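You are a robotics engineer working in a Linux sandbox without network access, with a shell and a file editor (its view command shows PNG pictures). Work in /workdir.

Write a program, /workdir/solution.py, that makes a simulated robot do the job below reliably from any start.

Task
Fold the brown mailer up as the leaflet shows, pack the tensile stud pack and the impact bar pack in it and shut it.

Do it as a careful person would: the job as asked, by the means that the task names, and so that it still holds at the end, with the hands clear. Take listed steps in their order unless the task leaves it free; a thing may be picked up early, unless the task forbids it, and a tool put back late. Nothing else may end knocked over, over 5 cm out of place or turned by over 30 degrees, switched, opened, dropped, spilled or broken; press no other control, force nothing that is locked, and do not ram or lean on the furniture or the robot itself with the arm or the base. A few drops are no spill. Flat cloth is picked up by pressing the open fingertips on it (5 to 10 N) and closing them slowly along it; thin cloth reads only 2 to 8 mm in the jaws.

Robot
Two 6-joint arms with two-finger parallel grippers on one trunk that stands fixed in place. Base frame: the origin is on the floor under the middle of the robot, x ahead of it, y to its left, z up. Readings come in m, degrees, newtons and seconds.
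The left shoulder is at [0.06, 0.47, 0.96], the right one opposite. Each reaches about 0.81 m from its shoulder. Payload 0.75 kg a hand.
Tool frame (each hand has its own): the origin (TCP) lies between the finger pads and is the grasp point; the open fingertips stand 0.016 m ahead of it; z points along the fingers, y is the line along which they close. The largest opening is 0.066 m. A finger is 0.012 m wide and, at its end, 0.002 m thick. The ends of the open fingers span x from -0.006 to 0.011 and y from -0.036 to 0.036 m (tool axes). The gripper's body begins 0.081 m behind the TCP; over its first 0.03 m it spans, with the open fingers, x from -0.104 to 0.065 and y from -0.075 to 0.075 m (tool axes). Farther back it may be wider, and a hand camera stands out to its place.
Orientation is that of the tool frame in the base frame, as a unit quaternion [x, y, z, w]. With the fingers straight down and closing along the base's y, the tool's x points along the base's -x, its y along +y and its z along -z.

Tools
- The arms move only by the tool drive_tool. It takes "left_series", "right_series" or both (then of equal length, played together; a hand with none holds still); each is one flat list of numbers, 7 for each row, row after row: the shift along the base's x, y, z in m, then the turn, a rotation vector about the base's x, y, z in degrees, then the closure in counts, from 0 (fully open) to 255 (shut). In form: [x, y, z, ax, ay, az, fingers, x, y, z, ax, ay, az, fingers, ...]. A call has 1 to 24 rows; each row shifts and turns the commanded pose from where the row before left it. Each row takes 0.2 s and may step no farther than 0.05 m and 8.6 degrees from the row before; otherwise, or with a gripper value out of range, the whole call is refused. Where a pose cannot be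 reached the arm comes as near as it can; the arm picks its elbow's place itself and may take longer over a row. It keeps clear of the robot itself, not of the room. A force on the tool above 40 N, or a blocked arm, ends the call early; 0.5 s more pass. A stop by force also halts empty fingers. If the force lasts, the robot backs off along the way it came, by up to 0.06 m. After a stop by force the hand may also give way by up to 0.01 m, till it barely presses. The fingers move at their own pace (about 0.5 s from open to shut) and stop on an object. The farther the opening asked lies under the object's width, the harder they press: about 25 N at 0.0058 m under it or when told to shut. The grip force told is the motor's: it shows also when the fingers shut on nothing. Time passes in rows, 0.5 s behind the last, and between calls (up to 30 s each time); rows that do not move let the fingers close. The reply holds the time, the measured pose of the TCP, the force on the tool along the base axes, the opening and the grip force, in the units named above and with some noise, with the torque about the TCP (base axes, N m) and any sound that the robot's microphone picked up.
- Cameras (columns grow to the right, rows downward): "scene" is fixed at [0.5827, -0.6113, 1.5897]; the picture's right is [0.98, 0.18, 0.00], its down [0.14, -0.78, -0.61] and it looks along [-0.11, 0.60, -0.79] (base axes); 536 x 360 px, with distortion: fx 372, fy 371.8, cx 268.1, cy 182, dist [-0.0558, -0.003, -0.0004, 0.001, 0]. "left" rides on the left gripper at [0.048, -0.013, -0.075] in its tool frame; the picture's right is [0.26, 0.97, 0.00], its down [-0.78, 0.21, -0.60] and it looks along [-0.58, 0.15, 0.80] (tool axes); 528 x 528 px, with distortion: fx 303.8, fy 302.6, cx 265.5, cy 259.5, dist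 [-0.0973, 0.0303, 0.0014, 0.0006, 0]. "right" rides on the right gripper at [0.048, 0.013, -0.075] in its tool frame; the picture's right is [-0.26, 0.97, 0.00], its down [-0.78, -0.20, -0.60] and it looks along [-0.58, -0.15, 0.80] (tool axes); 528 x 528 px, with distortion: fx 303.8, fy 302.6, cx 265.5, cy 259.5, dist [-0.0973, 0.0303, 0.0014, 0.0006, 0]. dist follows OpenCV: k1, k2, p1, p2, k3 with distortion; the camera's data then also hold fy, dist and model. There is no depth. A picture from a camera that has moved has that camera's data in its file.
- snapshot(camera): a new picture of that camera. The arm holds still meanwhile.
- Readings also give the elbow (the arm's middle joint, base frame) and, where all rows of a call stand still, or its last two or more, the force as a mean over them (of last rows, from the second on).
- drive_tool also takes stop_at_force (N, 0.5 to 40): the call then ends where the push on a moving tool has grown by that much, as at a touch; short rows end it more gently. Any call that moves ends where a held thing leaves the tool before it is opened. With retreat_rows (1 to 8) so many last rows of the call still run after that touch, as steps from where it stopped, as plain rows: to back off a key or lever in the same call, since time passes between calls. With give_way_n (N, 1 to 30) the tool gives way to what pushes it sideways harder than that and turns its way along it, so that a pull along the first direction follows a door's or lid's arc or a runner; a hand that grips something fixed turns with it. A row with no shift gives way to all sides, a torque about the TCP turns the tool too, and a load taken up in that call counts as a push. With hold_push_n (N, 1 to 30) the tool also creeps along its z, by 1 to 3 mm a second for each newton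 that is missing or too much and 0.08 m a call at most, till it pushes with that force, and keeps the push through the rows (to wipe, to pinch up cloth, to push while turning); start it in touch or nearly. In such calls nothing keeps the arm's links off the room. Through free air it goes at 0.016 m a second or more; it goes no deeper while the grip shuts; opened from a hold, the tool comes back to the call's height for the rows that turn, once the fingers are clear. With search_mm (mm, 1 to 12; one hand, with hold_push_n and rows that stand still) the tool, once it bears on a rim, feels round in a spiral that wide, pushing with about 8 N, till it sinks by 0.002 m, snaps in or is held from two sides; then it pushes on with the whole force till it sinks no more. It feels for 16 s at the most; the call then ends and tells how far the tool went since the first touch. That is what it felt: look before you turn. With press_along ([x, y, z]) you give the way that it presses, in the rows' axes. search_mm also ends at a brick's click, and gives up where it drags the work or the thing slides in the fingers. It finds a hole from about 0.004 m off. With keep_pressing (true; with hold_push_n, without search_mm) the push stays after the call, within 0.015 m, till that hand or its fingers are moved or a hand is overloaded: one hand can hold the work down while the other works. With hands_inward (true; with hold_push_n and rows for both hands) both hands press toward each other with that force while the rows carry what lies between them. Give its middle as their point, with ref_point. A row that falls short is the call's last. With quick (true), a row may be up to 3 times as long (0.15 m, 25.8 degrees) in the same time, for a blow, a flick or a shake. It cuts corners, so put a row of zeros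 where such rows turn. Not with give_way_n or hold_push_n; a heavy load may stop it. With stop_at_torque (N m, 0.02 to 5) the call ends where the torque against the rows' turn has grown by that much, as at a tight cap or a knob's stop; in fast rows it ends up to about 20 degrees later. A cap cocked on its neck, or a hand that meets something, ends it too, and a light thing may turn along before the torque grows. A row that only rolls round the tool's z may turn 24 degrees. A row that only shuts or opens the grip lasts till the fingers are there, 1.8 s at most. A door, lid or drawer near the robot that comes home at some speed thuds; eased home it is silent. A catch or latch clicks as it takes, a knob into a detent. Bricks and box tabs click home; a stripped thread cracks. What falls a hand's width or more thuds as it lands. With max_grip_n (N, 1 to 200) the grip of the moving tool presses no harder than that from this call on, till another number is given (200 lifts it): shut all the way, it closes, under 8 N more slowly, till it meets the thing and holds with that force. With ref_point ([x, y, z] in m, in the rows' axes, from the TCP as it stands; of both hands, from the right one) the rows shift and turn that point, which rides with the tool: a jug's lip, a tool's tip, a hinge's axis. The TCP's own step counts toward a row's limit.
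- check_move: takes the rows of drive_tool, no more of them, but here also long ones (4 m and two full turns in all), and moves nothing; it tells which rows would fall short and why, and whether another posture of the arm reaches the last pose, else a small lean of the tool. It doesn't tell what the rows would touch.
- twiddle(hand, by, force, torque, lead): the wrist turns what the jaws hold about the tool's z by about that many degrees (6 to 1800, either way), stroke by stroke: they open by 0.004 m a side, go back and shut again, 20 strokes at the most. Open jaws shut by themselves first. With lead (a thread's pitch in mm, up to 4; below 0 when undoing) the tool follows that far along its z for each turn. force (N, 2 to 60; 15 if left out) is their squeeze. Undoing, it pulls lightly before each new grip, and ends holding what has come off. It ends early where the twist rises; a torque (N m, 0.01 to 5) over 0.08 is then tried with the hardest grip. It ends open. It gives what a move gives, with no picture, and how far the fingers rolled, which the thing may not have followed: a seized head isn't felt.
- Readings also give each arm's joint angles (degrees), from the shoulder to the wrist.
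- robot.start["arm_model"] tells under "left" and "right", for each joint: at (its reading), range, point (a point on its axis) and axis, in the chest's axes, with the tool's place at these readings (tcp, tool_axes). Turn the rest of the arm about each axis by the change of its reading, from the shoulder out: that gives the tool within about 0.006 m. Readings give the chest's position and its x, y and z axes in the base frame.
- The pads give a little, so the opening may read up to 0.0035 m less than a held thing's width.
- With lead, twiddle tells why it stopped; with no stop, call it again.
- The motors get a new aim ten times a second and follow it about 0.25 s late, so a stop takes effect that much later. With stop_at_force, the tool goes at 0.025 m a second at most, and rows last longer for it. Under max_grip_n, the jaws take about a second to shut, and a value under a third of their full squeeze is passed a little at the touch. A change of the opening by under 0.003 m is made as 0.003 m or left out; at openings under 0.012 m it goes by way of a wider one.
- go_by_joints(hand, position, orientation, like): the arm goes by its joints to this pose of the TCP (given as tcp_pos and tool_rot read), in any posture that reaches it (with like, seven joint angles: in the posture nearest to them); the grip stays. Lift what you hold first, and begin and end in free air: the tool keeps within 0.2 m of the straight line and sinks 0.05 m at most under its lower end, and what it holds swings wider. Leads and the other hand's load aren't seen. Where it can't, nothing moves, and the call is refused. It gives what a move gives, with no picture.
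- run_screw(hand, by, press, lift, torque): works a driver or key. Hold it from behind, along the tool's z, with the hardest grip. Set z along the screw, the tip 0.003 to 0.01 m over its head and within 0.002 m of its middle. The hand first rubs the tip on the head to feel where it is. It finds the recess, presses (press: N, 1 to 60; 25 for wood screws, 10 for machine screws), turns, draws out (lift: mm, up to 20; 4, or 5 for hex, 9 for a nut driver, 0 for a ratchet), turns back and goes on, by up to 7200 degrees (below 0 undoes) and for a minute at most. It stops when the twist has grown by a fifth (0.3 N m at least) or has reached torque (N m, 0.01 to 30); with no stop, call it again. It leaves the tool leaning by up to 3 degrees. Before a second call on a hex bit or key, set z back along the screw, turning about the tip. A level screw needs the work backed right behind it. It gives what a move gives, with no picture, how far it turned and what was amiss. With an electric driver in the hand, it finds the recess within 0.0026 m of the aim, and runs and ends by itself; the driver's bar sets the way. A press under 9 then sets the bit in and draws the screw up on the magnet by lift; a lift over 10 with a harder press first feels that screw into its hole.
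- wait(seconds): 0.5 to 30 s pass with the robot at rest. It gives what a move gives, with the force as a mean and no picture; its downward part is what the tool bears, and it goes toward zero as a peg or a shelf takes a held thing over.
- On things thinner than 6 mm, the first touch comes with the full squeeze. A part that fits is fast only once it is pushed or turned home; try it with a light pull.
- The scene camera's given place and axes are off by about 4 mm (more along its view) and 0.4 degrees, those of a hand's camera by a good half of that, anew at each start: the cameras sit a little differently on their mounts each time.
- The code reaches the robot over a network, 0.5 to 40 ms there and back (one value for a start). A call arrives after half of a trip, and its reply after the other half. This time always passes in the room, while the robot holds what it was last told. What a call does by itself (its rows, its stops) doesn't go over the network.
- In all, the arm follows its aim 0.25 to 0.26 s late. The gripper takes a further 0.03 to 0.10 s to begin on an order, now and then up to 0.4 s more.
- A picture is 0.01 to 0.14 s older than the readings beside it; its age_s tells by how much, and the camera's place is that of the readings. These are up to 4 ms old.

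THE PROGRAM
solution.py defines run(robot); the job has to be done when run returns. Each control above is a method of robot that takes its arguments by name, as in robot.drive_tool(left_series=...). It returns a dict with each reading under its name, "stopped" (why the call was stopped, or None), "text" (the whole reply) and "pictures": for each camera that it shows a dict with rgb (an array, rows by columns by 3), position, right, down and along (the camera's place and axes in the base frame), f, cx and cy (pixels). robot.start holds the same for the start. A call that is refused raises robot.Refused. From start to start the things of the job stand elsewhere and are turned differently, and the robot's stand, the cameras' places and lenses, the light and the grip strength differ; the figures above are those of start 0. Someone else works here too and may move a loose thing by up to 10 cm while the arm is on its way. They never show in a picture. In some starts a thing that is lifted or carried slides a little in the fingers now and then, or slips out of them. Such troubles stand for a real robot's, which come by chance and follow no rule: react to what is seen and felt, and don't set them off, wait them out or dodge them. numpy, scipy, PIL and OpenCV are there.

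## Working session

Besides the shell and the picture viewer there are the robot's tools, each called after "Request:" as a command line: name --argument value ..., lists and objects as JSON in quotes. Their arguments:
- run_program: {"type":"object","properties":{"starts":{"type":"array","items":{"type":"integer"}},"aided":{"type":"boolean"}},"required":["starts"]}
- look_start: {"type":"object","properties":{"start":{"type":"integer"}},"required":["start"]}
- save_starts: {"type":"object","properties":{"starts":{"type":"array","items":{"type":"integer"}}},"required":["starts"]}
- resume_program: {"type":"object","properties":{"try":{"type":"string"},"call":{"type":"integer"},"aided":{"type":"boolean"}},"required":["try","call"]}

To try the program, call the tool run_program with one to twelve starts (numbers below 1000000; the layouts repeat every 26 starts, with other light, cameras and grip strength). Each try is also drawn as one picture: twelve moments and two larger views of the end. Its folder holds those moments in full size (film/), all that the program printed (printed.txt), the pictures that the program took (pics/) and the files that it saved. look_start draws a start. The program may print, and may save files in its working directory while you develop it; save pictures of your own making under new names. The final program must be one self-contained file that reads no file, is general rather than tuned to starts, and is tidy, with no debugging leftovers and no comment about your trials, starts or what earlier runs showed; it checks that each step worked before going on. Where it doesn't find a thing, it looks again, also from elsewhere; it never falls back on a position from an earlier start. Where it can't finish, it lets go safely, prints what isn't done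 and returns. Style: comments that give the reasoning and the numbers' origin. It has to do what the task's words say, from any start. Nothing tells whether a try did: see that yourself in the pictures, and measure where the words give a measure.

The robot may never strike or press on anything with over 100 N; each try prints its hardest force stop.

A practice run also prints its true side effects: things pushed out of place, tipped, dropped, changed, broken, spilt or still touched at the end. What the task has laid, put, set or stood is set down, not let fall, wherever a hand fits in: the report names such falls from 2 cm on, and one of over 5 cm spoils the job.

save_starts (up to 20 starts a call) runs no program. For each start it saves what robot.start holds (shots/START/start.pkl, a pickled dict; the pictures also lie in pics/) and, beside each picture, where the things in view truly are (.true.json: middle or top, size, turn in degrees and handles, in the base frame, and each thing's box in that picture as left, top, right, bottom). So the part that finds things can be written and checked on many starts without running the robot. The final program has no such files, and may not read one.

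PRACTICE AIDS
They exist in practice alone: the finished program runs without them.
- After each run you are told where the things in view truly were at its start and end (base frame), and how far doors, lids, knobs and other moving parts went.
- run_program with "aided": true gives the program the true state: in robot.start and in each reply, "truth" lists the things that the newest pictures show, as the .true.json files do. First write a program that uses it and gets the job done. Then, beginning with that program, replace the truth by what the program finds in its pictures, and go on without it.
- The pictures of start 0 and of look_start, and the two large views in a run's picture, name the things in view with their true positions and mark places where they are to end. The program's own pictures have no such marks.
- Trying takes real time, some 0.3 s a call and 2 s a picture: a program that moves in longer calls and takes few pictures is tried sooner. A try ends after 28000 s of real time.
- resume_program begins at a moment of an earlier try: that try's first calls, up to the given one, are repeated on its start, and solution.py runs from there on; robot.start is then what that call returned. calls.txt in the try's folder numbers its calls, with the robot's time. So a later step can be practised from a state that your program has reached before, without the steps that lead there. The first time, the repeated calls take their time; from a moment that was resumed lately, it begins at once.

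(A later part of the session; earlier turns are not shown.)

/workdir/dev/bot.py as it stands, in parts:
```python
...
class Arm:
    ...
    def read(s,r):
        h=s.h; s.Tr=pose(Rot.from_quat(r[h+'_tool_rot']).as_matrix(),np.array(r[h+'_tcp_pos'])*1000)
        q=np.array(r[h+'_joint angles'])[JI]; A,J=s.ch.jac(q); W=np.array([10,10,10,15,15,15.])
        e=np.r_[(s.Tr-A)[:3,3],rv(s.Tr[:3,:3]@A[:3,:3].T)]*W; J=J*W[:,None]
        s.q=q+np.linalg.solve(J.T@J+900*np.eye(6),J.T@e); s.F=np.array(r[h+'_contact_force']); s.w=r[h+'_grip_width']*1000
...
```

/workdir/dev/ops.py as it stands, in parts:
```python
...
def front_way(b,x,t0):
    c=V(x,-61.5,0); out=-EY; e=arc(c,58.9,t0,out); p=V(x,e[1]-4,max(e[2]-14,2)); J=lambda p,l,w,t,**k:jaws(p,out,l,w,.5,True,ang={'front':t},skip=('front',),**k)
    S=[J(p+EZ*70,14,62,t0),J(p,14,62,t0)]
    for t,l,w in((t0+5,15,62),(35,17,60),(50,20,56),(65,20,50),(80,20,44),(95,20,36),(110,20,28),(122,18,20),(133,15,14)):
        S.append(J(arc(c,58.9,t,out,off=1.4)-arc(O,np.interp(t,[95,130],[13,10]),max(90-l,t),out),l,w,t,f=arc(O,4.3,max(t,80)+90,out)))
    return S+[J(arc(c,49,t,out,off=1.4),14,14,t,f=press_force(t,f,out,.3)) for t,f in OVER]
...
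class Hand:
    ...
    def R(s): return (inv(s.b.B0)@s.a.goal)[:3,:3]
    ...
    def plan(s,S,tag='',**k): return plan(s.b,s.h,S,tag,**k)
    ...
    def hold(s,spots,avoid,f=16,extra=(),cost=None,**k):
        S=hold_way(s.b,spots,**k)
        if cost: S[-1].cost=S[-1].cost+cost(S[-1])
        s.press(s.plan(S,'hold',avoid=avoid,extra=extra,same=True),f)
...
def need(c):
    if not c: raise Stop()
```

```bash
cd /workdir; cat dev/plan2.py
```

```text
def spin(axis,deg):
    K=np.cross(np.eye(3),axis); t=np.radians(deg)[...,None,None]; return np.eye(3)+np.sin(t)*K+(1-np.cos(t))*(K@K)
def arc(c,r,th,out,up=EZ,off=0.):
    t=np.radians(th); e=np.cos(t)*out+np.sin(t)*up; n=np.sin(t)*out-np.cos(t)*up; return np.asarray(c,float)+r*e+off*n
def place(x,y,yaw): return pose(rot([0,0,yaw]),[x,y,741.4])
class Reach:
    def __init__(s,ch):
        T,p,a=ch.fk(np.zeros(6),True); s.ch=ch; s.S=p[1]; s.a=a; s.R0=T[:3,:3]; s.w=ap(inv(T),p[4]); s.er=np.cross(a[1],EZ)
        s.L=np.linalg.norm([p[2]-p[1],p[4]-p[2]],axis=1); s.p0=[np.arctan2(-d[2],d@s.er) for d in(p[2]-p[1],p[4]-p[2])]
        s.E=np.column_stack([a[3],a[4],np.cross(a[3],a[4])])
    def __call__(s,T):
        W=T[:,:3,:3]@s.w+T[:,:3,3]; d=W-s.S; x,y=d@s.er,d@s.a[1]; az=np.degrees(np.arctan2(y,x)); r=np.hypot(x,y); D=np.hypot(r,d[:,2]); l1,l2=s.L
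        pit=np.arctan2(-d[:,2],r); p1=pit-np.arccos(np.clip((D*D+l1*l1-l2*l2)/(2*D*l1),-1,1)); p2=pit+np.arccos(np.clip((D*D+l2*l2-l1*l1)/(2*D*l2),-1,1))
        q2=np.degrees(p1-s.p0[0]); q23=np.degrees(p2-s.p0[1]); A=spin(EZ,az); M=s.E.T@np.swapaxes(A@spin(s.a[1],q23),1,2)@T[:,:3,:3]@s.R0.T@s.E
        q=np.column_stack([az*s.a[0][2],q2,q23-q2,*np.degrees([np.arctan2(M[:,1,0],-M[:,2,0]),np.arccos(np.clip(M[:,0,0],-1,1)),np.arctan2(M[:,0,1],M[:,0,2])])])
        elbow=s.S+l1*(np.cos(p1)[:,None]*(A@s.er)-np.sin(p1)[:,None]*EZ)
        return q,W,elbow,l1+l2-D
FINGER=np.array([(4.5,1.5,12,4),(4.5,4,-2,9),(2,9,-22,15),(-12,13,-46,15),(12,13,-46,15),(0,13,-66,20)],float)
BODY=np.array([(0,y,-88,24) for y in(-56,-20,20,56)]+[(48,0,-77,22),(-45,0,-108,30),(-78,0,-108,30),(0,0,-120,34),(0,0,-160,36),(0,0,-200,36)],float)
FOREARM=np.array([.17,.34,.5,.67,.84,1]); RAD=np.r_[FINGER[:,3],FINGER[:,3],BODY[:,3],[32]*6]; NF=2*len(FINGER)
BOXES=np.array([(0,0,-87.5,25,75,12.5),(45,0,-77,20,28,15),(-64.5,0,-110,39.5,28,29.5),(0,0,-165,32,36,65)],np.float32)
CORNERS=np.array([(x,y,16.) for x in(0,9.5) for y in(-2,2)])
def balls(a,T,w):
    q,W,E,slack=Reach(a.ch)(T); F=FINGER[:,:3]+[0,w/2,0]; C=np.vstack([F,F*[1,-1,1],BODY[:,:3]])
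    return np.concatenate([C@np.swapaxes(T[:,:3,:3],1,2)+T[:,None,:3,3],W[:,None]+(E-W)[:,None]*FOREARM[:,None]],1),q,slack
def gap_box(P,T,half,rad=RAD):
    d=abs((P-T[:3,3])@T[:3,:3])-half; return np.linalg.norm(np.maximum(d,0),axis=-1)+np.minimum(d.max(-1),0)-rad
def hand_gaps(T,w,P):
    """least distances of the points P from the fingers and from the gripper's body, for each pose"""
    if not len(P): return np.full((2,len(T)),99.)
    P=P[np.linalg.norm(P-T[:,:3,3].mean(0),axis=1)<290]
    if not len(P): return np.full((2,len(T)),99.)
    R=T[:,:3,:3].astype(np.float32); P=(P-T[0,:3,3]).astype(np.float32); o=np.einsum('ni,nij->jn',T[:,:3,3]-T[0,:3,3],T[:,:3,:3]).astype(np.float32)
    x,y,z=[R[:,:,k]@P.T-o[k][:,None] for k in range(3)]; y=abs(y); t=y-np.float32(w/2); a=16-z; f=np.maximum(-t,-a)
    for g in((t-2-.39*a)/1.073,(x-10-.27*a)/1.036,(-x-.5-.42*a)/1.085,np.maximum(t,abs(x))-27,a-97): np.maximum(f,g,out=f)
    body=np.min([np.maximum(np.maximum(abs(x-c[0])-c[3],y-c[4]),abs(z-c[2])-c[5]).min(1) for c in BOXES],0)
    return np.array([f.min(1),body])
def panel_points(poly,step=7.,grid=16.):
    P=[a+(b-a)*u for a,b in zip(poly,np.roll(poly,-1,0)) for u in np.arange(0,1,1/np.ceil(np.linalg.norm(b-a)/step))]; lo,hi=poly.min(0),poly.max(0)
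    P+=[(x,y) for x in np.arange(lo[0]+grid/2,hi[0],grid) for y in np.arange(lo[1]+grid/2,hi[1],grid) if cv2.pointPolygonTest(poly.astype(np.float32),(x,y),True)>4]
    return np.c_[P,np.zeros(len(P))]
CLOUD={n:panel_points(p['poly']) for n,p in PANELS.items()}
def card(B,ang,names=HINGES):
    T=panel_poses(np.eye(4),ang); P=np.vstack([np.zeros((0,3))]+[ap(T[n],CLOUD[n]) for n in names]); return ap(B,P[P[:,2]>4])
PLATE=(pose(p=[30,0,810]),np.array([150,600,20.]))
EASY=dict(reach=30,limit=12,wrist=20,plate=25,table=15,things=25,hands=35,body=25,finger=9,touch=12)
def penalty(m): return sum(10*(np.maximum(1-v/EASY[k],0))**2+100*(v<0) for k,v in m.items())
def margins(b,h,T,w,cloud,touch=(),avoid=None,keep=None,things=None):
    a=b.A[h]; P,q,slack=balls(a,T,w); lim=a.ch.lim; qq=q-a.off
    m=dict(reach=slack-12,limit=np.minimum(qq-lim[:,0],lim[:,1]-qq).min(1)-3,wrist=q[:,4]-10,plate=gap_box(P,*PLATE).min(1)-3,table=(P[:,NF:,2]-RAD[NF:]).min(1)-b.B0[2,3])
    things=list(b.things.values()) if things is None else things
    if things: m['things']=np.min([gap_box(P,*t).min(1) for t in things],0)
    k=np.arange(len(T))
    def prune(n):
        nonlocal k,m,P
        if keep is not None and len(k)>n: i=np.argsort(penalty(m)+keep[k])[:n]; k=k[i]; P=P[i]; m={n_:v[i] for n_,v in m.items()}
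    prune(1500)
    if avoid is None: o=b.A[OTHER[h]]; avoid=swept(o,[(o.goal,o.width)])
    if len(avoid):
        Q=P.reshape(-1,3); d=np.sqrt(np.maximum((Q*Q).sum(1)[:,None]+(avoid[:,:3]**2).sum(1)-2*Q@avoid[:,:3].T,0))-avoid[:,3]; m['hands']=(d.min(1).reshape(len(P),-1)-RAD).min(1)
    prune(900); f,body=hand_gaps(T[k],w,cloud)-1.4; ft,bt=hand_gaps(T[k],w,touch)-1.4
    m.update(finger=f,body=np.minimum(body,bt)-2,touch=ft+12)
    return m,q[k],k
OTHER=dict(left='right',right='left')
def swept(a,poses):
    S=np.vstack([np.c_[balls(a,T[None],w)[0][0],RAD] for T,w in poses]); return S[np.unique(np.round(S/[14,14,14,6]),axis=0,return_index=True)[1]]
def all_orientations(top=72,step=9,roll=15):
    R=[]
    for l in range(0,top+1,step):
        n=max(1,round(360*np.sin(np.radians(l))/step))
        for az in np.arange(n)*360/n: R.append(rot(hor(az+90)*l)@spin(EZ,np.arange(0,360,roll))@DOWN)
    return np.concatenate(R)
ANY=all_orientations()
def tilted(out,lean,side,flip): return rot(np.cross(EZ,out)*lean)@rot(out*side)@frame(-EZ,out*flip)
class At:
    """one waypoint with its choice of tool orientations, in the box frame"""
    def __init__(s,p,R=ANY,w=0.,pt=TIP,n=None,cost=0.,ang={},touch=(),skip=(),back=0.,f=(0,0,0),things=None,B=None):
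        s.R=R=np.asarray(R); s.w=w; s.ang=ang; s.touch=touch; s.skip=skip; s.f=np.asarray(f,float); s.things=things; s.cost=cost+np.zeros(len(R)); s.pt=np.broadcast_to(np.asarray(pt,float),(len(R),3))
        s.p=np.asarray(p,float)-back*R[:,:,2]
        if n is not None: s.p=s.p-np.outer((np.einsum('nij,kj,i->nk',R,CORNERS-TIP,n)).max(1),n)
        s.T=np.tile(np.eye(4),(len(R),1,1)); s.T[:,:3,:3]=R; s.T[:,:3,3]=s.p-np.einsum('nij,nj->ni',R,s.pt); s.B=B
class Way:
    """the chosen pose of a waypoint"""
    def __init__(s,at,i,B): s.T=B@at.T[i]; s.R=at.R[i]; s.p=at.p[i]; s.pt=at.pt[i]; s.w=at.w; s.f=at.f; s.ang=at.ang; s.i=i
def plan(b,h,S,tag='',avoid=None,extra=(),turn=30.,stiff=1.,strict=True,same=False):
    """the chain of orientations through the waypoints S that keeps best clear and turns least"""
    def scene(s):
        B=b.B0 if s.B is None else s.B; ang={**b.ang,**s.ang}; names=[n for n in HINGES if n not in s.touch and n not in s.skip]
        return B,np.vstack([card(B,ang,names),*extra]),card(B,ang,s.touch)
    C=[scene(s) for s in S]; L=[]; picks=[]
    if same:
        bound=sum(penalty(margins(b,h,B@s.T,s.w,(),(),(),None,s.things)[0])+s.cost for s,(B,_,_) in zip(S,C)); order=np.argsort(bound); total=np.inf
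        for k in np.array_split(order,len(order)//400+1):
            if bound[k[0]]>=min(total,150) and picks: break
            M=[margins(b,h,B@s.T[k],s.w,cloud,touch,avoid,None,s.things) for s,(B,cloud,touch) in zip(S,C)]; c=sum(penalty(m)+s.cost[k] for s,(m,_,_) in zip(S,M)); i=c.argmin()
            if c[i]<total: total=c[i]; picks=[(k[i],q[i],{n:v[i] for n,v in m.items()}) for m,q,_ in M]
    else:
        for s,(B,cloud,touch) in zip(S,C):
            m,q,k=margins(b,h,B@s.T,s.w,cloud,touch,avoid,s.cost,s.things); c=penalty(m)+s.cost[k]; R=s.R[k].reshape(-1,9); prev=None
            if L:
                c0,q0,R0=L[-1][:3]; d=np.degrees(np.arccos(np.clip((R@R0.T-1)/2,-1,1))); dq=np.max([abs(q[:,j,None]-q0[:,j]) for j in(3,5)],0)
                t=c0+200*(dq>60)+stiff*(d/12)**2+(dq/40)**2+200*(d>turn); prev=t.argmin(1); c=c+t.min(1)
            L.append((c,q,R,prev,k,m))
        i=L[-1][0].argmin(); total=L[-1][0][i]
        for c,q,R,prev,k,m in L[::-1]:
            picks.insert(0,(k[i],q[i],{n:v[i] for n,v in m.items()})); i=i if prev is None else prev[i]
    out=[]; low={}
    for s,(B,_,_),(i,q,m) in zip(S,C,picks):
        out.append(Way(s,i,B)); out[-1].q=q; out[-1].low={n:round(v) for n,v in m.items() if v<EASY[n]*.6}
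        for n,v in m.items(): low[n]=min(low.get(n,99),v)
    b.last=total; b.low={k:round(v) for k,v in low.items() if v<EASY[k]*.6}
    if tag: log('plan',tag,h,round(total),b.low)
    if strict and total>=100+10*len(S): raise Stop()
    return out
def travel(b,h,T,w=None,v=45.,extra=()):
    a=b.A[h]; rc=Reach(a.ch); q0=a.qd+a.off; q1=a.ch.ik(T,rc(T[None])[0][0])[0]; cloud=np.vstack([card(b.B0,b.ang),*extra]); w0=a.width; w=w0 if w is None else w; best=None
    def lifted(T,z,pull):
        p=T[:3,3]; return rc(pose(T[:3,:3],p+[0,0,z]+pull*unit((SH[h]-p)*[1,1,0]))[None])[0][0]
    for cost,z,pull in((0,0,0),(1,60,0),(2,60,80),(2.5,130,40),(3,130,140),(4,200,120),(4.5,60,200),(5,260,200)):
        K=[q0,q1] if z==0 else [q0,lifted(a.goal,z,pull),lifted(T,z,pull),q1]; Q=[]
        for qa,qb in zip(K,K[1:]):
            n=int(np.ceil((abs(qb-qa)*[1.9,1.9,1.5,1.2,1.2,1]).max()/(v/5)*1.3+1e-6)); Q+=list(qa+(qb-qa)*((np.arange(n)+1)/n)[:,None])
        m,*_=margins(b,h,np.array([a.ch.fk(q) for q in Q]),max(w,w0),cloud); m['body']=np.minimum(m['body'],m.pop('finger')); m['floor']=0*m['body']; del m['floor']; c=penalty(m).max()+cost
        if not best or c<best[0]: best=(c,Q,m)
        if best[0]<=cost+.5: break
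    if best[0]>8: log('travel',h,{k:round(x.min()) for k,x in best[2].items() if x.min()<EASY[k]*.6})
    a.g=cnt(w); rows=[]
    for q in best[1]:
        q=q-a.off; A,C=a.ch.fk(a.qd),a.ch.fk(q); n=int(max(np.linalg.norm((A-C)[:3,3])/40,np.linalg.norm(rv(A[:3,:3].T@C[:3,:3]))/7))+1; qa=a.qd
        rows+=[a.rowq(qa+(q-qa)*(k+1)/n) for k in range(n)]
    b.drive({h:rows}); a.learn()
```

```bash
cd /workdir; cat dev/ops.py dev/e30.py dev/off.py; cat b.sh last.sh crop.sh
```

```text
V=lambda *a:np.array(a,float); O=np.zeros(3); I4=np.eye(4)
def face(ang,name,u,v,off=THICK/2):
    """point on a panel's outer face, and the direction that folds it; u,v are the flat blank's coordinates"""
    T=panel_poses(I4,ang)[name]; return ap(T,[u,v,-off]),T[:3,2]
def low_corner(R,y):
    C=np.array([(x,y,16.) for x in(0,9.5)]); z=C@R[2]; return C[z<z.min()+.3].mean(0)
SIDES=[(d,f) for d in range(-45,46,9) for f in(1,-1)]; SIDECOST=np.array([(d/30)**2 for d,f in SIDES])
def jaws(p,out,lean,w,face=.5,low=False,**k):
    """jaws along out; face>0: the outer finger's pad, face<0: the inner finger's back"""
    R=[tilted(out,lean,d,f) for d,f in SIDES]; y=[f*np.sign(face)*(w/2+abs(face)) for d,f in SIDES]
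    return At(p,R,w,[low_corner(r,v) if low else (4.5,v,16) for r,v in zip(R,y)],cost=SIDECOST,**k)
def volume(b,h,W): return swept(b.A[h],[(w.T,w.w) for w in W])
def ear_way(b,name,top=152,r=43,h=26):
    sx=1 if name[-1]=='R' else -1; sy=1 if name[0]=='b' else -1; wall='back' if sy>0 else 'front'; f0=b.ang[name]
    def at(t,gap=0,**k):
        ang={name:t}; p,n=face({**b.ang,**ang},name,sx*(94.9+r),sy*(61.5+h))
        return At(p-n*gap,n=n,ang=ang,f=n*1.4*(gap==0),**k)
    g=14+.3*max(-f0,0); return [at(f0,g,back=60),at(f0,g,back=25),at(f0,g)]+[at(t,touch=(name,)) for t in np.r_[np.linspace(f0+12,top-6,8),top]]
def hold_way(b,spots,lean=45,**k):
    tilt=np.degrees(np.arccos(-ANY[:,2,2])); i=tilt<lean+1
    R=np.tile(ANY[i],(len(spots),1,1)); p=np.repeat([(x,y,1.4) for x,y,*_ in spots],i.sum(),0); c=np.concatenate([(tilt[i]/30)**2+sum(s[2:]) for s in spots])
    return [At(p,R,n=-EZ,cost=c,back=z,**k) for z in(70,30,0)]
class Edge:
    """a free edge of the flat blank: its point e, outward direction, the hinge that it turns about, the lift's angle and forces"""
    def __init__(s,e,out,c,axis,top,fn,ft,names,fade=((25,50),(1,.6))): s.fade=fade; s.e=V(*e,-1.4); s.out=out; s.c=V(*c,-1.4); s.axis=axis; s.top=top; s.fn=fn; s.ft=ft; s.names=names
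    def X(s,t,shift=O): return about(s.c+shift,s.axis*t)
LID=('back','lid','tuck','wingL','wingR')
def back_edge(): return Edge((-112,224.8),hor(109.6),(0,66),EX,39,1.8,6.2,LID,((28,39),(1,.9)))
def front_edge(x): return Edge((x,-120.4),-EY,(0,-61.5),-EX,51,3.4,10,('front',))
def side_edge(k):
    sx=1 if k=='R' else -1; return Edge((sx*221.7,0),sx*EX,(sx*157.4,0),-sx*EY,51,2.2,9,('outer'+k,'top'+k,'inner'+k))
def pry_way(E):
    J=lambda p,**k:jaws(p,E.out,8,66,1,True,skip=E.names,**k)
    return [J(E.e+EZ*70),J(E.e-E.out*6+EZ*9),J(E.e+E.out*6),J(ap(E.X(E.top),E.e))]
OVER=((139,6),(144,9))
def press_force(t,f,out,down): return unit(arc(O,1-down,t+90,out)-down*EZ)*f
def front_way(b,x,t0):
    c=V(x,-61.5,0); out=-EY; e=arc(c,58.9,t0,out); p=V(x,e[1]-4,max(e[2]-14,2)); J=lambda p,l,w,t,**k:jaws(p,out,l,w,.5,True,ang={'front':t},skip=('front',),**k)
    S=[J(p+EZ*70,14,62,t0),J(p,14,62,t0)]
    for t,l,w in((t0+5,15,62),(35,17,60),(50,20,56),(65,20,50),(80,20,44),(95,20,36),(110,20,28),(122,18,20),(133,15,14)):
        S.append(J(arc(c,58.9,t,out,off=1.4)-arc(O,np.interp(t,[95,130],[13,10]),max(90-l,t),out),l,w,t,f=arc(O,4.3,max(t,80)+90,out)))
    return S+[J(arc(c,49,t,out,off=1.4),14,14,t,f=press_force(t,f,out,.3)) for t,f in OVER]
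def back_way(b,ang):
    E=back_edge(); x=-35; c=V(x,61.5,0); e=ap(panel_poses(I4,ang)['wingL'],E.e); b0,l0=ang['back'],ang['lid']
    J=lambda p,l,t,d,o=E.out,**k:jaws(p,o,l,0,-2,True,ang={'back':t,'lid':l0+d},touch=LID,**k); p=e-EZ*min(14,e[2]-1)
    S=[J(p+E.out*8+EZ*70,24,b0,0),J(p+E.out*8,24,b0,0)]
    for t,d in((b0+2,2),(b0+11,8),(28,12),(44,12),(60,12),(76,12)):
        X=panel_poses(I4,{'back':t,'lid':l0+d})['wingL']; th=t+l0+d; l=np.interp(th,[30,60,95],[24,26,35]); o=unit(E.out+(EY-E.out)*np.interp(th,[45,90],[0,1]))
        S.append(J(ap(X,E.e-E.out*2)-arc(O,16,max(110-l,th),EY),l,t,d,o,f=X[:3,:3]@(-E.out*np.interp(th,[25,50],[1.5,0])+EZ*1.6)))
    S+=[J(arc(c-EX*30,100,93,EY,off=1.4),45,88,8,EY,f=-EY*2.5)]+[J(arc(c,49,t,EY,off=1.4),l,t,d-l0,EY,f=arc(O,f,t+90,EY)) for t,l,d,f in((92,45,0,4.5),(105,45,0,5),(120,44,-5,6.5),(132,42,-22,9))]
    S+=[J(arc(c,49,t,EY,off=1.4),42,t,104-t-l0,EY,f=press_force(t,f+3,EY,.5)) for t,f in OVER]
    return S+[jaws(c+p,EY,l,0,-2,True,skip=LID) for p,l in(((0,-25,45),42),((0,5,52),45),((-20,30,110),40),((-60,30,190),30))]
HULL=np.array([(c[0]+x*c[3],c[1]+y*c[4],c[2]+z*c[5]) for c in BOXES for x in(-1,1) for y in(-1,1) for z in(-1,1)])
def lid_stop(at):
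    """how well the hand stops the lid while the back wall goes over"""
    P=HULL@np.swapaxes(at.R,1,2)+at.T[:,None,:3,3]-arc((0,61.5,0),59.1,144,EY); d=np.hypot(P[...,1],P[...,2])
    a=np.where((abs(P[...,0])<80)&(d<165),np.degrees(np.arctan2(P[...,2],P[...,1])),150); i=a.argmin(1); k=np.arange(len(i))
    return ((a[k,i]-104)/7)**2+(np.maximum(100-d[k,i],0)/10)**2
def side_way(b,k):
    sx=1 if k=='R' else -1; out=sx*EX; N=('outer'+k,'top'+k,'inner'+k); C=V(sx*98.3,0,0); o0,t0,i0=[b.ang[n] for n in N]; skip=N+('fear'+k,'bear'+k)
    def chain(o,t,i,d,off=0.): return arc(C+arc(O,59.1,o,out)+arc(O,6.7,o+t,out),d,o+t+i,out,off=off)
    def tip(o,t,i,l,m):
        d=o+t+i; f=110-l; return chain(o,t,i,57.6,1.4)-arc(O,m,f,out) if d<f else chain(o,t,i,57.6-m,1.4)
    J=lambda p,l,w,**k:jaws(p,out,l,w,-2,skip=skip,**k); p=tip(o0,t0,i0,27,15); p[2]=max(p[2],1)
    S=[J(p+out*8+EZ*70,27,0),J(p+out*8,27,0),J(p,27,0,f=-out*3)]
    for o,t,l,w,m,f in((12,t0+8,30,0,15,-out*3+EZ),(27,32,36,0,16,-out*2.5+EZ*.5),(45,38,40,0,18,None),(60,38,38,8,20,None),(75,38,32,26,20,None),(90,38,25,44,20,None)):
        S.append(J(tip(o,t,i0+8,l,m),l,w,f=arc(O,1.6,max(o+t+i0+8,110-l)+90,out) if f is None else f))
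    for t,l,w,m in((50,20,56,19),(65,16,58,18),(80,12,56,18)): S.append(J(tip(92,t,10,l,m),l,w,f=arc(O,2.5,t+192,out)))
    for i,l in((25,8),(40,4),(55,0),(68,0),(78,0)):
        p=chain(91,86,i,40,1.4); S.append(J(p,l,(103-sx*p[0])/np.cos(np.radians(l))-2))
    return S
class Hand:
    def __init__(s,b,h): s.b=b; s.h=h; s.a=b.A[h]; s.names=()
    def T(s,p,R=None): R=s.R if R is None else R; return s.b.B0@pose(R,np.asarray(p,float)-R@s.a.pt)
    @property
    def p(s): return s.b.tip(s.h)
    @property
    def R(s): return (inv(s.b.B0)@s.a.goal)[:3,:3]
    @property
    def aim(s): return ap(inv(s.b.B0)@s.a.goal,s.a.pt)
    @property
    def F(s): return s.b.B0[:3,:3].T@s.a.force
    @property
    def other(s): return Hand(s.b,OTHER[s.h])
    def go(s,*W,**k): return s.b.go(**{s.h:list(W)},**k)
    def to(s,p,f=None,w=None,v=40,free=False,**k): return s.go((s.T(p),f,w),v=v,free=free,**k)
    def say(s,t,snap=False):
        if snap: s.b.snap('scene')
        s.b.say(t+f' w={s.a.w:.0f}',*s.names,hands=[s.h])
    def plan(s,S,tag='',**k): return plan(s.b,s.h,S,tag,**k)
    def follow(s,W,v=50,w=30,free=False,loaded=True,**k):
        s.a.pt=W[-1].pt; return s.go(*[(x.T,x.f*loaded,x.w) for x in W],v=v,w=w,free=free,**k)
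    def arrive(s,W):
        s.a.pt=W[0].pt; travel(s.b,s.h,W[0].T,W[0].w)
        if len(W)>1: s.follow(W[1:],80,free=True); s.b.settle(s.h)
    def trace(s,W,fmax=10,gain=.8,v=40,w=25,tag='',snap=(),x=O):
        """the load that the model lacks is learnt from the joints' deflection"""
        for i,k in enumerate(W):
            t=k.f+x; t=t*min(1,fmax/(np.linalg.norm(t)+1e-9)); s.a.pt=k.pt
            s.go((k.T,t,k.w),v=v,w=w,free=False); x=t-k.f+gain*(s.F-t)
            if tag: s.say(f'{tag}{i}',i in snap)
        return x
    def leave(s,d=None):
        if s.b.holder and s.b.holder[0]==s.h: s.b.holder=None
        d=-70*s.R[:,2] if d is None else V(*d); s.go((s.T(s.aim),O,None),s.T(s.aim+unit(d)*15),s.T(s.aim+d),v=80)
    def home(s): travel(s.b,s.h,PARK[s.h])
    def hold(s,spots,avoid,f=16,extra=(),cost=None,**k):
        S=hold_way(s.b,spots,**k)
        if cost: S[-1].cost=S[-1].cost+cost(S[-1])
        s.press(s.plan(S,'hold',avoid=avoid,extra=extra,same=True),f)
    def press(s,W,f):
        s.arrive(W[:2]); p=W[-1].p; s.to(p+EZ*6,free=True,v=60); s.b.settle(s.h); s.to(p,v=25); s.to(p,f=-EZ*f,hold=1); s.b.holder=(s.h,f); s.say('hold')
    def dwell(s,t=20): s.b.take(s.b.r.wait(seconds=t))
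    def pry(s,W,E):
        """friction lift: open jaws, the outer finger's pad on the edge"""
        s.arrive(W[:2]); e=E.e.copy(); out=E.out; ok=False
        s.to(e-out*6+EZ*2.8,f=(0,0,-2),v=20,hold=1); e[2]=s.p[2]-2.8; s.say('top'); s.go((s.T(e-out*6+EZ*7),O,None),v=30,free=False)
        for k in range(5):
            s.to(e+out*6+EZ*7,f=O,v=50); s.to(e+out*6,f=(0,0,-4),v=15,hold=1)
            if s.p[2]>e[2]+1.9: s.say('landed high'); s.to(e+out*6+EZ*7,f=O); e=e+out*5; continue
            s.to(e-out*1.5,f=-out*E.ft-EZ*4,v=15,hold=1)
            for _ in range(3):
                if -s.F@out>E.ft*.6: break
                s.to(s.p-out*2,v=15,hold=1)
            p=s.p; s.to(p,f=-out*E.ft-EZ*3); s.say('push'); X=lambda t:E.X(t,p-E.e); e=e+out*((p-e)@out)
            s.go(*[(s.T(ap(X(t),p)),X(t)[:3,:3]@(-out*E.ft*np.interp(t,*E.fade)+EZ*E.fn*min(1,t/14)),None) for t in np.linspace(E.top/13,E.top,6)],v=45,free=False); s.say('pry')
            ok=-s.F@out>1.3
            s.go(*[(s.T(ap(X(t),p+out*d)),O,None) for d,t in((3,E.top-5),(12,E.top*.6))],v=40,free=False)
            if ok: break
        s.leave((0,0,70)); s.say('pried',True); return ok
    def overfold(s,c,out,goal,f):
        """press the wall on till the fingertip shows the angle, and let the crease set"""
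        for k in range(7):
            d=s.p-c; t=np.degrees(np.arctan2(d[2],d@out))-.7; s.say(f'over {t:.1f} f {f:.0f}')
            if t>goal-2.5 or f>=21: break
            f=min(21,f+np.clip((goal-t)*.5,1.5,4)); t=min(t+5,goal); s.to(arc(c,47,t+.7,out),f=press_force(t,f,out,.35),v=15,hold=2)
        s.to(s.p,f=press_force(t,f*.85,out,.35)); s.dwell(25); d=s.p-c; s.say(f'held {np.degrees(np.arctan2(d[2],d@out))-.7:.1f}',True)
    def back(s):
        b=s.b; s.names=('back','lid','bearL'); E=back_edge(); P=s.plan(pry_way(E),'pry',avoid=(),same=True); W=s.plan(back_way(b,dict(back=7,lid=1)),'back',avoid=())
        s.other.hold([(-20+dx,y,abs(dx)/30+(y+40)/25) for dx in(0,30,60) for y in(-48,-32,-16)],volume(b,s.h,P+W[:-4]),20,cost=lid_stop,lean=54)
        s.pry(P,E); b.mark('priedB'); need(b.ang['lid']+b.ang['back']>3); W=s.plan(back_way(b,b.ang),'back')
        s.arrive(W[:2]); s.follow(W[2:5],v=50); s.say('lift'); s.follow(W[5:8],v=80); s.say('up'); s.follow(W[8:10],v=70); s.follow(W[10:-4],v=30); s.overfold(V(W[-5].p[0],61.5,0),EY,146,13)
        s.follow(W[-4:-2],v=60); s.follow(W[-2:],v=100,free=True); s.other.leave(); s.home(); s.say('end',True)
    def front(s):
        b=s.b; s.names=('front','fearR'); o=s.other; options=[]
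        for x,lean in((50,36),(70,36),(35,27),(60,18),(25,45)):
            S=pry_way(front_edge(x)); S[0].cost=S[0].cost+((np.degrees(np.arcsin(-S[0].R[:,0,2]))-lean)/4)**2; P=s.plan(S,avoid=(),same=True,strict=False); c=b.last
            H=o.plan(hold_way(b,[(x-dx,y,dx/40) for dx in(25,42) for y in(0,20,35)]),avoid=volume(b,s.h,P),same=True,strict=False); options.append((c+b.last,x,P,H))
            if c+b.last<25: break
        c,x,P,H=min(options,key=lambda t:t[0]); log('front pry',[round(t[0]) for t in options]); need(c<100)
        o.press(H,21); s.pry(P,front_edge(x)); o.leave(); b.mark('pried'); need(b.ang['front']>8); x=60
        W=s.plan(front_way(b,x,b.ang['front']),'front',avoid=())
        o.hold([(xx,y,abs(xx+35)/25) for xx in(-20,-40,-60) for y in(12,28)],volume(b,s.h,W),21,extra=[card(b.B0,{**b.ang,'front':t},('front','fearL')) for t in(125,150)])
        s.arrive(W[:2]); s.follow(W[2:8]); s.trace(W[8:-2],fmax=12,tag='sweep'); s.follow(W[-2:],v=25); s.overfold(V(x,-61.5,0),-EY,145,9)
        s.follow(W[-3:-9:-1],loaded=False); s.leave((0,-10,70)); s.say('end',True); o.leave()
    def ear(s,name,W):
        s.names=(name,'back' if name[0]=='b' else 'front'); s.arrive(W[:3]); s.follow(W[3:-3],v=60); s.trace(W[-3:],fmax=4,tag=name); s.dwell(); s.say('held',True)
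        s.follow(W[-2:-7:-1],v=70,loaded=False); s.leave(); s.say('end',True)
    def ears(s):
        b=s.b; k=s.h[0].upper(); sx=1 if k=='R' else -1; N=('bear'+k,'fear'+k); W=[]; a0=dict(b.ang)
        for n in N: W.append(s.plan(ear_way(b,n),n,avoid=())); b.ang[n]=90
        b.ang=a0; s.other.hold([(-sx*x,0,(x-30)/30) for x in(30,50,70)],volume(b,s.h,W[0]+W[1]),12)
        s.ear(N[0],W[0]); s.ear(N[1],s.plan(ear_way(b,N[1]),N[1]))
    def side(s):
        b=s.b; k=s.h[0].upper(); sx=1 if k=='R' else -1; out=sx*EX; s.names=N=('outer'+k,'top'+k,'inner'+k)
        if sum(b.ang[n] for n in N)<12:
            E=side_edge(k); s.pry(s.plan(pry_way(E),'pry',same=True),E); b.mark('pried'+k)
        s.names=N+('fear'+k,'bear'+k,'front','back'); W=s.plan(side_way(b,k),'side')
        s.arrive(W[:2]); s.follow(W[2:5],v=30); s.say('lift'); s.trace(W[5:12],fmax=6,tag='up',snap=(3,6),v=30,w=20); b.mark('over'+k)
        s.trace(W[12:],fmax=8,tag='down',snap=(0,2,4),v=20,w=12); b.mark('down'+k)
        b.grip(s.h,255,4); s.say('pinch',True); b.mark('pinch'+k); b.grip(s.h,cnt(26)); s.say('open'); s.leave((0,0,90)); s.say('end',True)
def shift(b,target,n=9):
    B=b.B0; H={h:Hand(b,h) for h in HANDS}; k=int(max(np.linalg.norm(ap(target,(x,0,0))-ap(B,(x,0,0))) for x in(-128,128))/25)+1
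    Bs=[interp(B,target,u) for u in np.linspace(0,1,k+1)]; W={}; avoid=()
    for h,sx in(('left',-1),('right',1)):
        spots=[(sx*x,y,abs(x-128)/30+abs(y)/40) for x in(30,70,128,185) for y in(-30,0,30)]; at=lambda X,i:hold_way(b,spots,B=X)[i]
        W[h]=plan(b,h,[at(B,0),at(B,2),at(Bs[k//2],2),at(target,2),at(target,0)],'shift',avoid=avoid,same=True); avoid=swept(b.A[h],[(w.T,0) for w in W[h][:2]])
    G={}; P={}
    for h,s in H.items():
        s.arrive(W[h][:1]); P[h]=p=W[h][1].p; s.to(p+EZ*6,free=True,v=70); b.settle(h); s.to(p,v=25); s.to(p,f=(0,0,-n),hold=1); G[h]=inv(B)@s.T((*p[:2],s.p[2]))
    x={h:np.zeros(3) for h in H}
    for X0,X in zip(Bs,Bs[1:]):
        W={}
        for h,s in H.items():
            d=B[:3,:3].T@(ap(X,P[h])-ap(X0,P[h])); f=.35*n*d/max(np.linalg.norm(d),4)+x[h]-EZ*n
            W[h]=[(interp(X0,X,.15)@G[h],f,None),(X@G[h],f,None)]
        b.go(**W,v=40,free=False)
        for h,s in H.items(): x[h]=np.clip(x[h]+.5*(s.F-B[:3,:3].T@s.a.f)*[1,1,0],-2,2)
    b.say('shift')
    for h,s in H.items(): s.a.qd=s.a.q.copy()
    b.go(**{h:[(s.a.goal,(0,0,-n),None),(s.a.goal,(0,0,0),None),s.a.goal@pose(p=[0,0,-15]),s.a.goal@pose(p=[0,0,-70])] for h,s in H.items()},v=80)
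    b.snap('scene'); b.B0=b.B(); D=inv(target)@b.B0; log('shifted',D[:2,3],rv(D[:3,:3])[2])
def surroundings(b,B,packs):
    R=rot([0,0,-45]); m=ap(B,[0,86,0]); b.mat=pose(R,m); c=np.mean(packs,0)
    b.things={'leaflet':(b.mat@pose(rot([-25,0,0]),[0,247,0])@pose(p=[0,50,148]),V(300,50,150)),'board':(pose(R,[*c[:2],752]),V(100,100,14))}
def run(robot):
    try: main(robot)
    except Stop: log('STOPPED')
def need(c):
    if not c: raise Stop()
def main(robot):
    b=Bot.restore(robot,'056_start4','back'); b.B0=b.B(); L,R=Hand(b,'left'),Hand(b,'right'); b.things={}; R.home()
    shift(b,place(370,75,-68)); b.mark('moved'); R.home(); R.front(); b.mark('front'); R.home(); L.home(); b.snap('scene'); b.B0=b.B(); log(b.ang)
    shift(b,place(365,50,-90)); b.mark('moved2'); R.home()
    R.ears(); b.mark('earsR'); L.leave(); R.home(); b.snap('scene'); b.B0=b.B(); L.ears(); b.mark('ears'); log(b.ang)
# offline helper: b = Bot on a saved start without a robot
import sys,pickle,json,os,time,numpy as np
os.makedirs('/tmp/dry',exist_ok=True); os.chdir('/tmp/dry')
for f in('geo','bot','plan2','ops'): exec(open(f'/workdir/dev/{f}.py').read())
def log(*a): print(*a)
class Fake: pass
def bot(n=4):
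    r=Fake(); r.start=pickle.load(open(f'/workdir/shots/{n}/start.pkl','rb')); b=Bot(r); b.ang={n:0. for n in HINGES}
    for h,a in b.A.items(): a.qd=Reach(a.ch)(PARK[h][None])[0][0]
    return b
def show(W):
    for w in W:
        z=-w.R[:,2]; print('   ',w.p.round(),'lean',round(np.degrees(np.arccos(z[2]))),'az',round(np.degrees(np.arctan2(z[1],z[0]))),'camx',w.R[:,0].round(1),'q',w.q.round(),w.low)
def truth(n):
    T={t['name']:t for t in json.load(open(f'/workdir/shots/{n}/pics/000_scene.true.json'))['things']}; m=T['brown mailer']
    return place(m['centre'][0]*1000,m['centre'][1]*1000,m['yaw']),[np.array(T[k]['centre'])*1000 for k in('tensile stud pack','impact bar pack')],T
def cost(b,h,S,**k): plan(b,h,S,'',avoid=(),strict=False,**k); return round(b.last)
cat /workdir/dev/geo.py /workdir/dev/bot.py /workdir/dev/plan2.py /workdir/dev/ops.py /workdir/dev/$1.py > /workdir/solution.py
d=$(ls -d /workdir/runs/* | tail -1); echo $d; cut -c1-${1:-200} $d/log.txt | tail -${2:-80}
# sh crop.sh x0 y0 x1 y1 scale cols files...  -> view/m.png
python3 - "$@" <<'P'
import sys,cv2
sys.path.insert(0,'/workdir'); from mont import mont
x0,y0,x1,y1=map(int,sys.argv[1:5]); sc=float(sys.argv[5]); ims=[]
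for f in sys.argv[7:]:
    i=cv2.resize(cv2.imread(f)[y0:y1,x0:x1],None,fx=sc,fy=sc,interpolation=cv2.INTER_CUBIC); cv2.putText(i,f.split('/')[-1],(3,14),0,0.45,(0,255,255),1); ims.append(i)
cv2.imwrite('/workdir/view/m.png',mont(ims,int(sys.argv[6])))
P
```

```bash
cd /workdir; python3 - <<'P'
s=open('dev/ops.py').read()
s=s.replace("""need(b.ang['front']>8); x=60
        W=s.plan(front_way(b,x,b.ang['front']),'front',avoid=())
        o.hold([(xx,y,abs(xx+35)/25) for xx in(-20,-40,-60) for y in(12,28)],volume""","""need(b.ang['front']>8); x=75; S=front_way(b,x,b.ang['front'])
        for k in S: k.cost=((np.degrees(np.arcsin(-k.R[:,0,2]))-32)/30)**2
        W=s.plan(S,'front',avoid=())
        o.hold([(xx,y,abs(xx-x+60)/15) for xx in(0,-20,-40,-60) for y in(12,28)],volume""")
open('dev/ops.py','w').write(s)
P
sh b.sh e30
```

```text
(no output)
```

Request:
resume_program --try "056_start4" --call 60 --aided true

```text
start 4: the program ran to its end; ended at 424 s after 130 calls; force stops 0; side effects: none; picture: runs/059_start4/film.png
truly, at the start (base frame, m): brown mailer middle [0.371, 0.027, 0.741], turned -53.0 degrees; tensile stud pack middle [0.647, -0.148, 0.756], turned -17.0 degrees; brown mailer inside top [0.375, 0.029, 0.743], turned -53.0 degrees; impact bar pack middle [0.62, -0.24, 0.756], turned -17.0 degrees; brown mailer left outer wall middle [0.294, 0.129, 0.741], turned to 0.0 degrees (shut 90.0, open 0.0); brown mailer left wall top middle [0.274, 0.155, 0.741], turned to 0.0 degrees (shut 90.0, open 0.0); brown mailer left front ear middle [0.226, 0.07, 0.741], turned to -0.0 degrees (shut 90.0, open 0.0); brown mailer left inner wall middle [0.255, 0.181, 0.741], turned to 0.0 degrees (shut 90.0, open 0.0);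 brown mailer left back ear middle [0.369, 0.179, 0.741], turned to 0.0 degrees (shut 90.0, open 0.0); brown mailer front wall middle [0.299, -0.028, 0.741], turned to 0.0 degrees (shut 90.0, open 0.0); brown mailer back wall middle [0.444, 0.082, 0.741], turned to -0.0 degrees (shut 90.0, open 0.0); brown mailer left lid wing middle [0.451, 0.223, 0.741], turned to 0.0 degrees (shut 90.0, open 0.0); brown mailer lid middle [0.515, 0.136, 0.741], turned to -0.0 degrees (shut 90.0, open 0.0); brown mailer right outer wall middle [0.449, -0.075, 0.741], turned to 0.0 degrees (shut 90.0, open 0.0); brown mailer right front ear middle [0.374, -0.125, 0.741], turned to -0.0 degrees (shut 90.0, open 0.0); brown mailer right back ear middle [0.517, -0.016, 0.741], turned to 0.0 degrees (shut 90.0, open 0.0)
truly, at the end (base frame, m): brown mailer middle [0.371, 0.05, 0.741], turned -85.0 degrees; tensile stud pack middle [0.647, -0.148, 0.756], turned -17.0 degrees; brown mailer inside top [0.375, 0.05, 0.743], turned -85.0 degrees; impact bar pack middle [0.62, -0.24, 0.756], turned -17.0 degrees; brown mailer right back ear middle [0.418, -0.039, 0.774], turned to 94.1 degrees (shut 90.0, open 0.0); brown mailer front wall middle [0.294, 0.044, 0.766], turned to 58.4 degrees (shut 90.0, open 0.0); brown mailer right front ear middle [0.326, -0.05, 0.78], turned to 87.6 degrees (shut 90.0, open 0.0); brown mailer back wall middle [0.437, 0.055, 0.771], turned to 80.1 degrees (shut 90.0, open 0.0); brown mailer right lid wing middle [0.485, -0.05, 0.85], turned to -0.0 degrees (shut 90.0, open 0.0); brown mailer lid middle [0.476, 0.059, 0.849], turned to -24.2 degrees (shut 90.0, open 0.0); brown mailer right outer wall middle [0.381, -0.078, 0.742], turned to 0.0 degrees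 (shut 90.0, open 0.0); brown mailer left front ear middle [0.285, 0.166, 0.766], turned to 0.0 degrees (shut 90.0, open 0.0); brown mailer left outer wall middle [0.36, 0.178, 0.742], turned to 0.0 degrees (shut 90.0, open 0.0); brown mailer left lid wing middle [0.467, 0.167, 0.851], turned to 1.3 degrees (shut 90.0, open 0.0); brown mailer left back ear middle [0.441, 0.174, 0.767], turned to -31.2 degrees (shut 90.0, open 0.0); brown mailer right wall top middle [0.384, -0.11, 0.742], turned to 0.1 degrees (shut 90.0, open 0.0)
truly, parts that move: brown mailer left outer wall turns from 90 (shut) to 0 (open) degrees: 0 at the start, 0 to 0.2 on the way, 0 at the end; brown mailer left wall top turns from 90 (shut) to 0 (open) degrees: 0 at the start, 0 to 0.1 on the way, 0.1 at the end; brown mailer left front ear turns from 90 (shut) to 0 (open) degrees: -0 at the start, -0 to -0 on the way, 0 at the end; brown mailer left inner wall turns from 90 (shut) to 0 (open) degrees: 0 at the start, 0 to 0 on the way, -0 at the end; brown mailer left back ear turns from 90 (shut) to 0 (open) degrees: 0 at the start, -31.3 to 0 on the way, -31.2 at the end; brown mailer front wall turns from 90 (shut) to 0 (open) degrees: 0 at the start, 0 to 111.4 on the way, 58.4 at the end; brown mailer back wall turns from 90 (shut) to 0 (open) degrees: -0 at the start, -0 to 88.7 on the way, 80.1 at the end; brown mailer left lid wing turns from 90 (shut) to 0 (open) degrees: 0 at the start, 0 to 1.4 on the way, 1.3 at the end
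```

```bash
cd /workdir; sh last.sh 190 100
```

```text
/workdir/runs/059_start4
plan shift left 2 {}
plan shift right 2 {}
74 shift l tip [-162.7   64.6    2.3] err [-1.2  0.6  0.8] P [ -0.2   4.1 -13.3] r tip [83.1 -9.1  4.3] err [-1.5 -2.6  0.1] P [-2.8 -0.5 -9.7] box [-37.  25.   1.] -68.0 0
shifted [ 2.03 -2.98] 0.0
MARK moved call 76
front pry [14]
82 hold w=0 l tip [ 9.1 -0.8  3. ] err [ 1.1 -0.8  0.2] P [ -0.1   0.2 -19.6] box [ 1.  1. -1.] -68.0 0
85 top w=66 r tip [  49.5 -114.1    2.3] err [-0.5  0.3  0.9] P [ 1.1 -1.3 -0.7] box [ 1.  1. -1.] -68.0 0 front=-0.0 fearR=0.0
90 push w=66 r tip [  50.4 -121.5   -0.3] err [-0.1  0.1  0.1] P [-0.6 10.4 -3.8] box [ 1.  1. -1.] -68.0 0 front=-0.0 fearR=0.0
91 pry w=66 r tip [ 63.6 -83.8  45.1] err [13.1 16.  -0.2] P [-1.6  0.2 -1.8] box [ 0.  1. -1.] -67.0 0 front=5.4 fearR=0.0
96 push w=66 r tip [  52.  -119.3   -0.2] err [-0.   0.1  0.1] P [ 0.3  9.6 -2.5] box [ 0.  1. -1.] -67.0 0 front=5.4 fearR=0.0
97 pry w=66 r tip [ 51.9 -99.6  40.2] err [-0.2 -2.  -5.4] P [4.6 2.5 5.5] box [ 0.  1. -1.] -67.0 0 front=50.2 fearR=0.0
100 pried w=66 r tip [  52.6 -122.2  104.7] err [ 0.5 -0.7 -1.1] P [-1.5  1.6 -0.7] box [ 0.  1. -1.] -67.0 0 front=21.3 fearR=0.0
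MARK pried call 101
plan front right 7 {}
plan hold left 24 {'body': 7}
108 hold w=0 l tip [-59.   27.7   1.3] err [ 1.  -0.3 -0.7] P [  0.    0.2 -20. ] box [ 1.  2. -1.] -67.0 0
115 sweep0 w=28 r tip [ 81.  -43.9  42.2] err [ 6.   2.7 -2.6] P [-0.2  1.5  2. ] box [ 5. 14. -1.] -60.0 0 front=85.5 fearR=0.0
116 sweep1 w=21 r tip [ 78.  -37.6  42.7] err [ 3.  -0.4  1. ] P [-0.9  1.5 -0.5] box [ 5. 16. -1.] -58.0 0 front=90.4 fearR=0.0
117 sweep2 w=15 r tip [ 73.6 -32.6  36.7] err [-1.4 -3.5  0. ] P [-0.9  2.7 -0.7] box [ 5. 16. -1.] -58.0 0 front=97.2 fearR=0.0
118 over 138.7 f 9 w=15 r tip [ 73.  -27.4  29.2] err [-2.  -4.7 -0.8] P [-0.1  5.8 -6.9] box [ 5. 17. -1.] -58.0 0 front=106.4 fearR=0.0
119 over 139.4 f 12 w=16 r tip [ 72.6 -26.7  29.2] err [-2.4 -3.4  1.8] P [ -0.9   7.7 -12.5] box [ 5. 17. -1.] -58.0 0 front=107.6 fearR=0.0
120 over 140.8 f 15 w=16 r tip [ 72.6 -25.5  28.6] err [-2.4 -2.5  1.7] P [ -0.    7.3 -13.2] box [ 5. 17. -1.] -58.0 0 front=109.3 fearR=0.0
121 over 141.9 f 17 w=17 r tip [ 72.5 -24.6  28.2] err [-2.5 -1.9  1.7] P [ -0.4   8.5 -15.6] box [ 5. 17. -1.] -58.0 0 front=110.7 fearR=0.0
122 over 142.0 f 19 w=17 r tip [ 72.5 -24.4  28.2] err [-2.5 -1.7  1.8] P [ -0.4   9.  -16.8] box [ 5. 17. -1.] -58.0 0 front=110.9 fearR=0.0
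123 over 142.4 f 20 w=17 r tip [ 72.5 -24.1  28.1] err [-2.5 -1.4  1.7] P [  0.    9.  -17.9] box [ 5. 17. -1.] -58.0 0 front=111.3 fearR=0.0
124 over 142.4 f 21 w=17 r tip [ 72.5 -24.1  28.1] err [-2.5 -1.4  1.6] P [  0.1   9.3 -18.6] box [ 5. 17. -1.] -58.0 0 front=111.4 fearR=0.0
127 held 141.7 w=17 r tip [ 72.8 -24.6  28.4] err [ 0.2 -0.5  0.4] P [ -0.2   8.  -13.5] box [ 5. 17. -1.] -58.0 0 front=110.1 fearR=0.0
130 end w=50 r tip [ 75.2 -93.5 109.5] err [ 0.2 -0.3 -1.1] P [ 0.5 -1.   2.5] box [ 5. 17. -1.] -57.0 0 front=64.9 fearR=0.0
MARK front call 131
{'outerL': 0.1, 'topL': 0.1, 'fearL': 0.0, 'innerL': -0.0, 'bearL': -31.3, 'front': 64.8, 'back': 84.3, 'wingL': 1.3, 'lid': -23.5, 'outerR': 0.0, 'fearR': 0.0, 'bearR': -31.3, 'innerR': 0.0
plan shift left 1 {}
plan shift right 1 {}
151 shift l tip [-99.5  39.2   2.9] err [-0.9  0.2  0.4] P [  3.1   3.3 -13.9] r tip [115.5 -99.8   2.7] err [-0.6  0.6  0.1] P [-2.6 -0.7 -9.3] box [ 12. -26.  -0.] -85.0 0
shifted [0. 6.] 4.99999999999998
MARK moved2 call 153
plan bearR right 22 {'limit': 7, 'finger': 3, 'body': 5, 'touch': 7}
plan fearR right 5 {'finger': 5}
plan hold left 1 {}
160 hold w=0 l tip [-29.7   1.4   1. ] err [ 0.3  1.4 -1. ] P [ -0.7  -0.7 -12.3] box [-0.  0. -1.] -85.0 0
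165 bearR0 w=0 r tip [74.1 26.6 31.9] err [-1.1 -0.5  0.7] P [-3.4  2.8 -3.3] box [-0.  0. -1.] -85.0 0 bearR=127.3 back=80.1
166 bearR1 w=0 r tip [62.2 37.5 27.3] err [ 0.5 -0.2 -2.4] P [-1.1  1.3 -2.4] box [-0.  0. -1.] -85.0 0 bearR=150.0 back=80.1
167 bearR2 w=0 r tip [59.6 40.4 26. ] err [ 0.5 -0.8 -3.2] P [-1.8  2.1 -2.6] box [-0.  0. -1.] -85.0 0 bearR=155.2 back=80.1
169 held w=0 r tip [58.4 41.3 25.5] err [-0.7  0.1 -3.6] P [-0.9  1.5 -1.5] box [-0.  0. -1.] -85.0 0 bearR=157.0? back=80.1
172 end w=0 r tip [182.9  35.8  70.9] err [ 1.1  1.2 -0.4] P [-0.4 -0.9 -3. ] box [-0.  0. -1.] -85.0 0 bearR=157.0? back=80.1
plan fearR right 4 {}
179 fearR0 w=0 r tip [ 73.2 -39.1  40.8] err [-0.5 -0.6  1.1] P [ 0.8 -1.8  1. ] box [-0.  0. -1.] -85.0 0 fearR=124.5 front=60.4
180 fearR1 w=0 r tip [ 62.6 -47.9  37.2] err [ 0.4 -1.   1.5] P [ 5.4 -4.7  3.6] box [-0.  0. -1.] -85.0 0 fearR=140.4 front=58.5
181 fearR2 w=0 r tip [ 62.2 -49.4  34.4] err [2.7 0.8 0.3] P [-0.4 -1.3 -0.7] box [-0.  0. -1.] -85.0 0 fearR=143.4 front=58.4
183 held w=0 r tip [ 62.7 -51.8  31.8] err [ 3.3 -1.6 -2.3] P [ 1.3 -2.   0.6] box [-0.  0. -1.] -85.0 0 fearR=146.8 front=58.4
186 end w=0 r tip [167.  -58.2  82.2] err [0.1 1.3 1. ] P [ 2.2 -2.5 -1.2] box [-0.  0. -1.] -85.0 0 fearR=87.6 front=58.4
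MARK earsR call 186
plan bearL left 17 {'body': 14}
plan fearL left 125 {'finger': -2, 'touch': 6}
plan hold right 1 {}
travel right {'hands': -30}
  ODD 190 ['right hand out of reach, approached as far as the arm can: row 16 (row 16: the arm would meet the other arm; short by 0.024 m and 5.0 degrees)']
STOPPED
```

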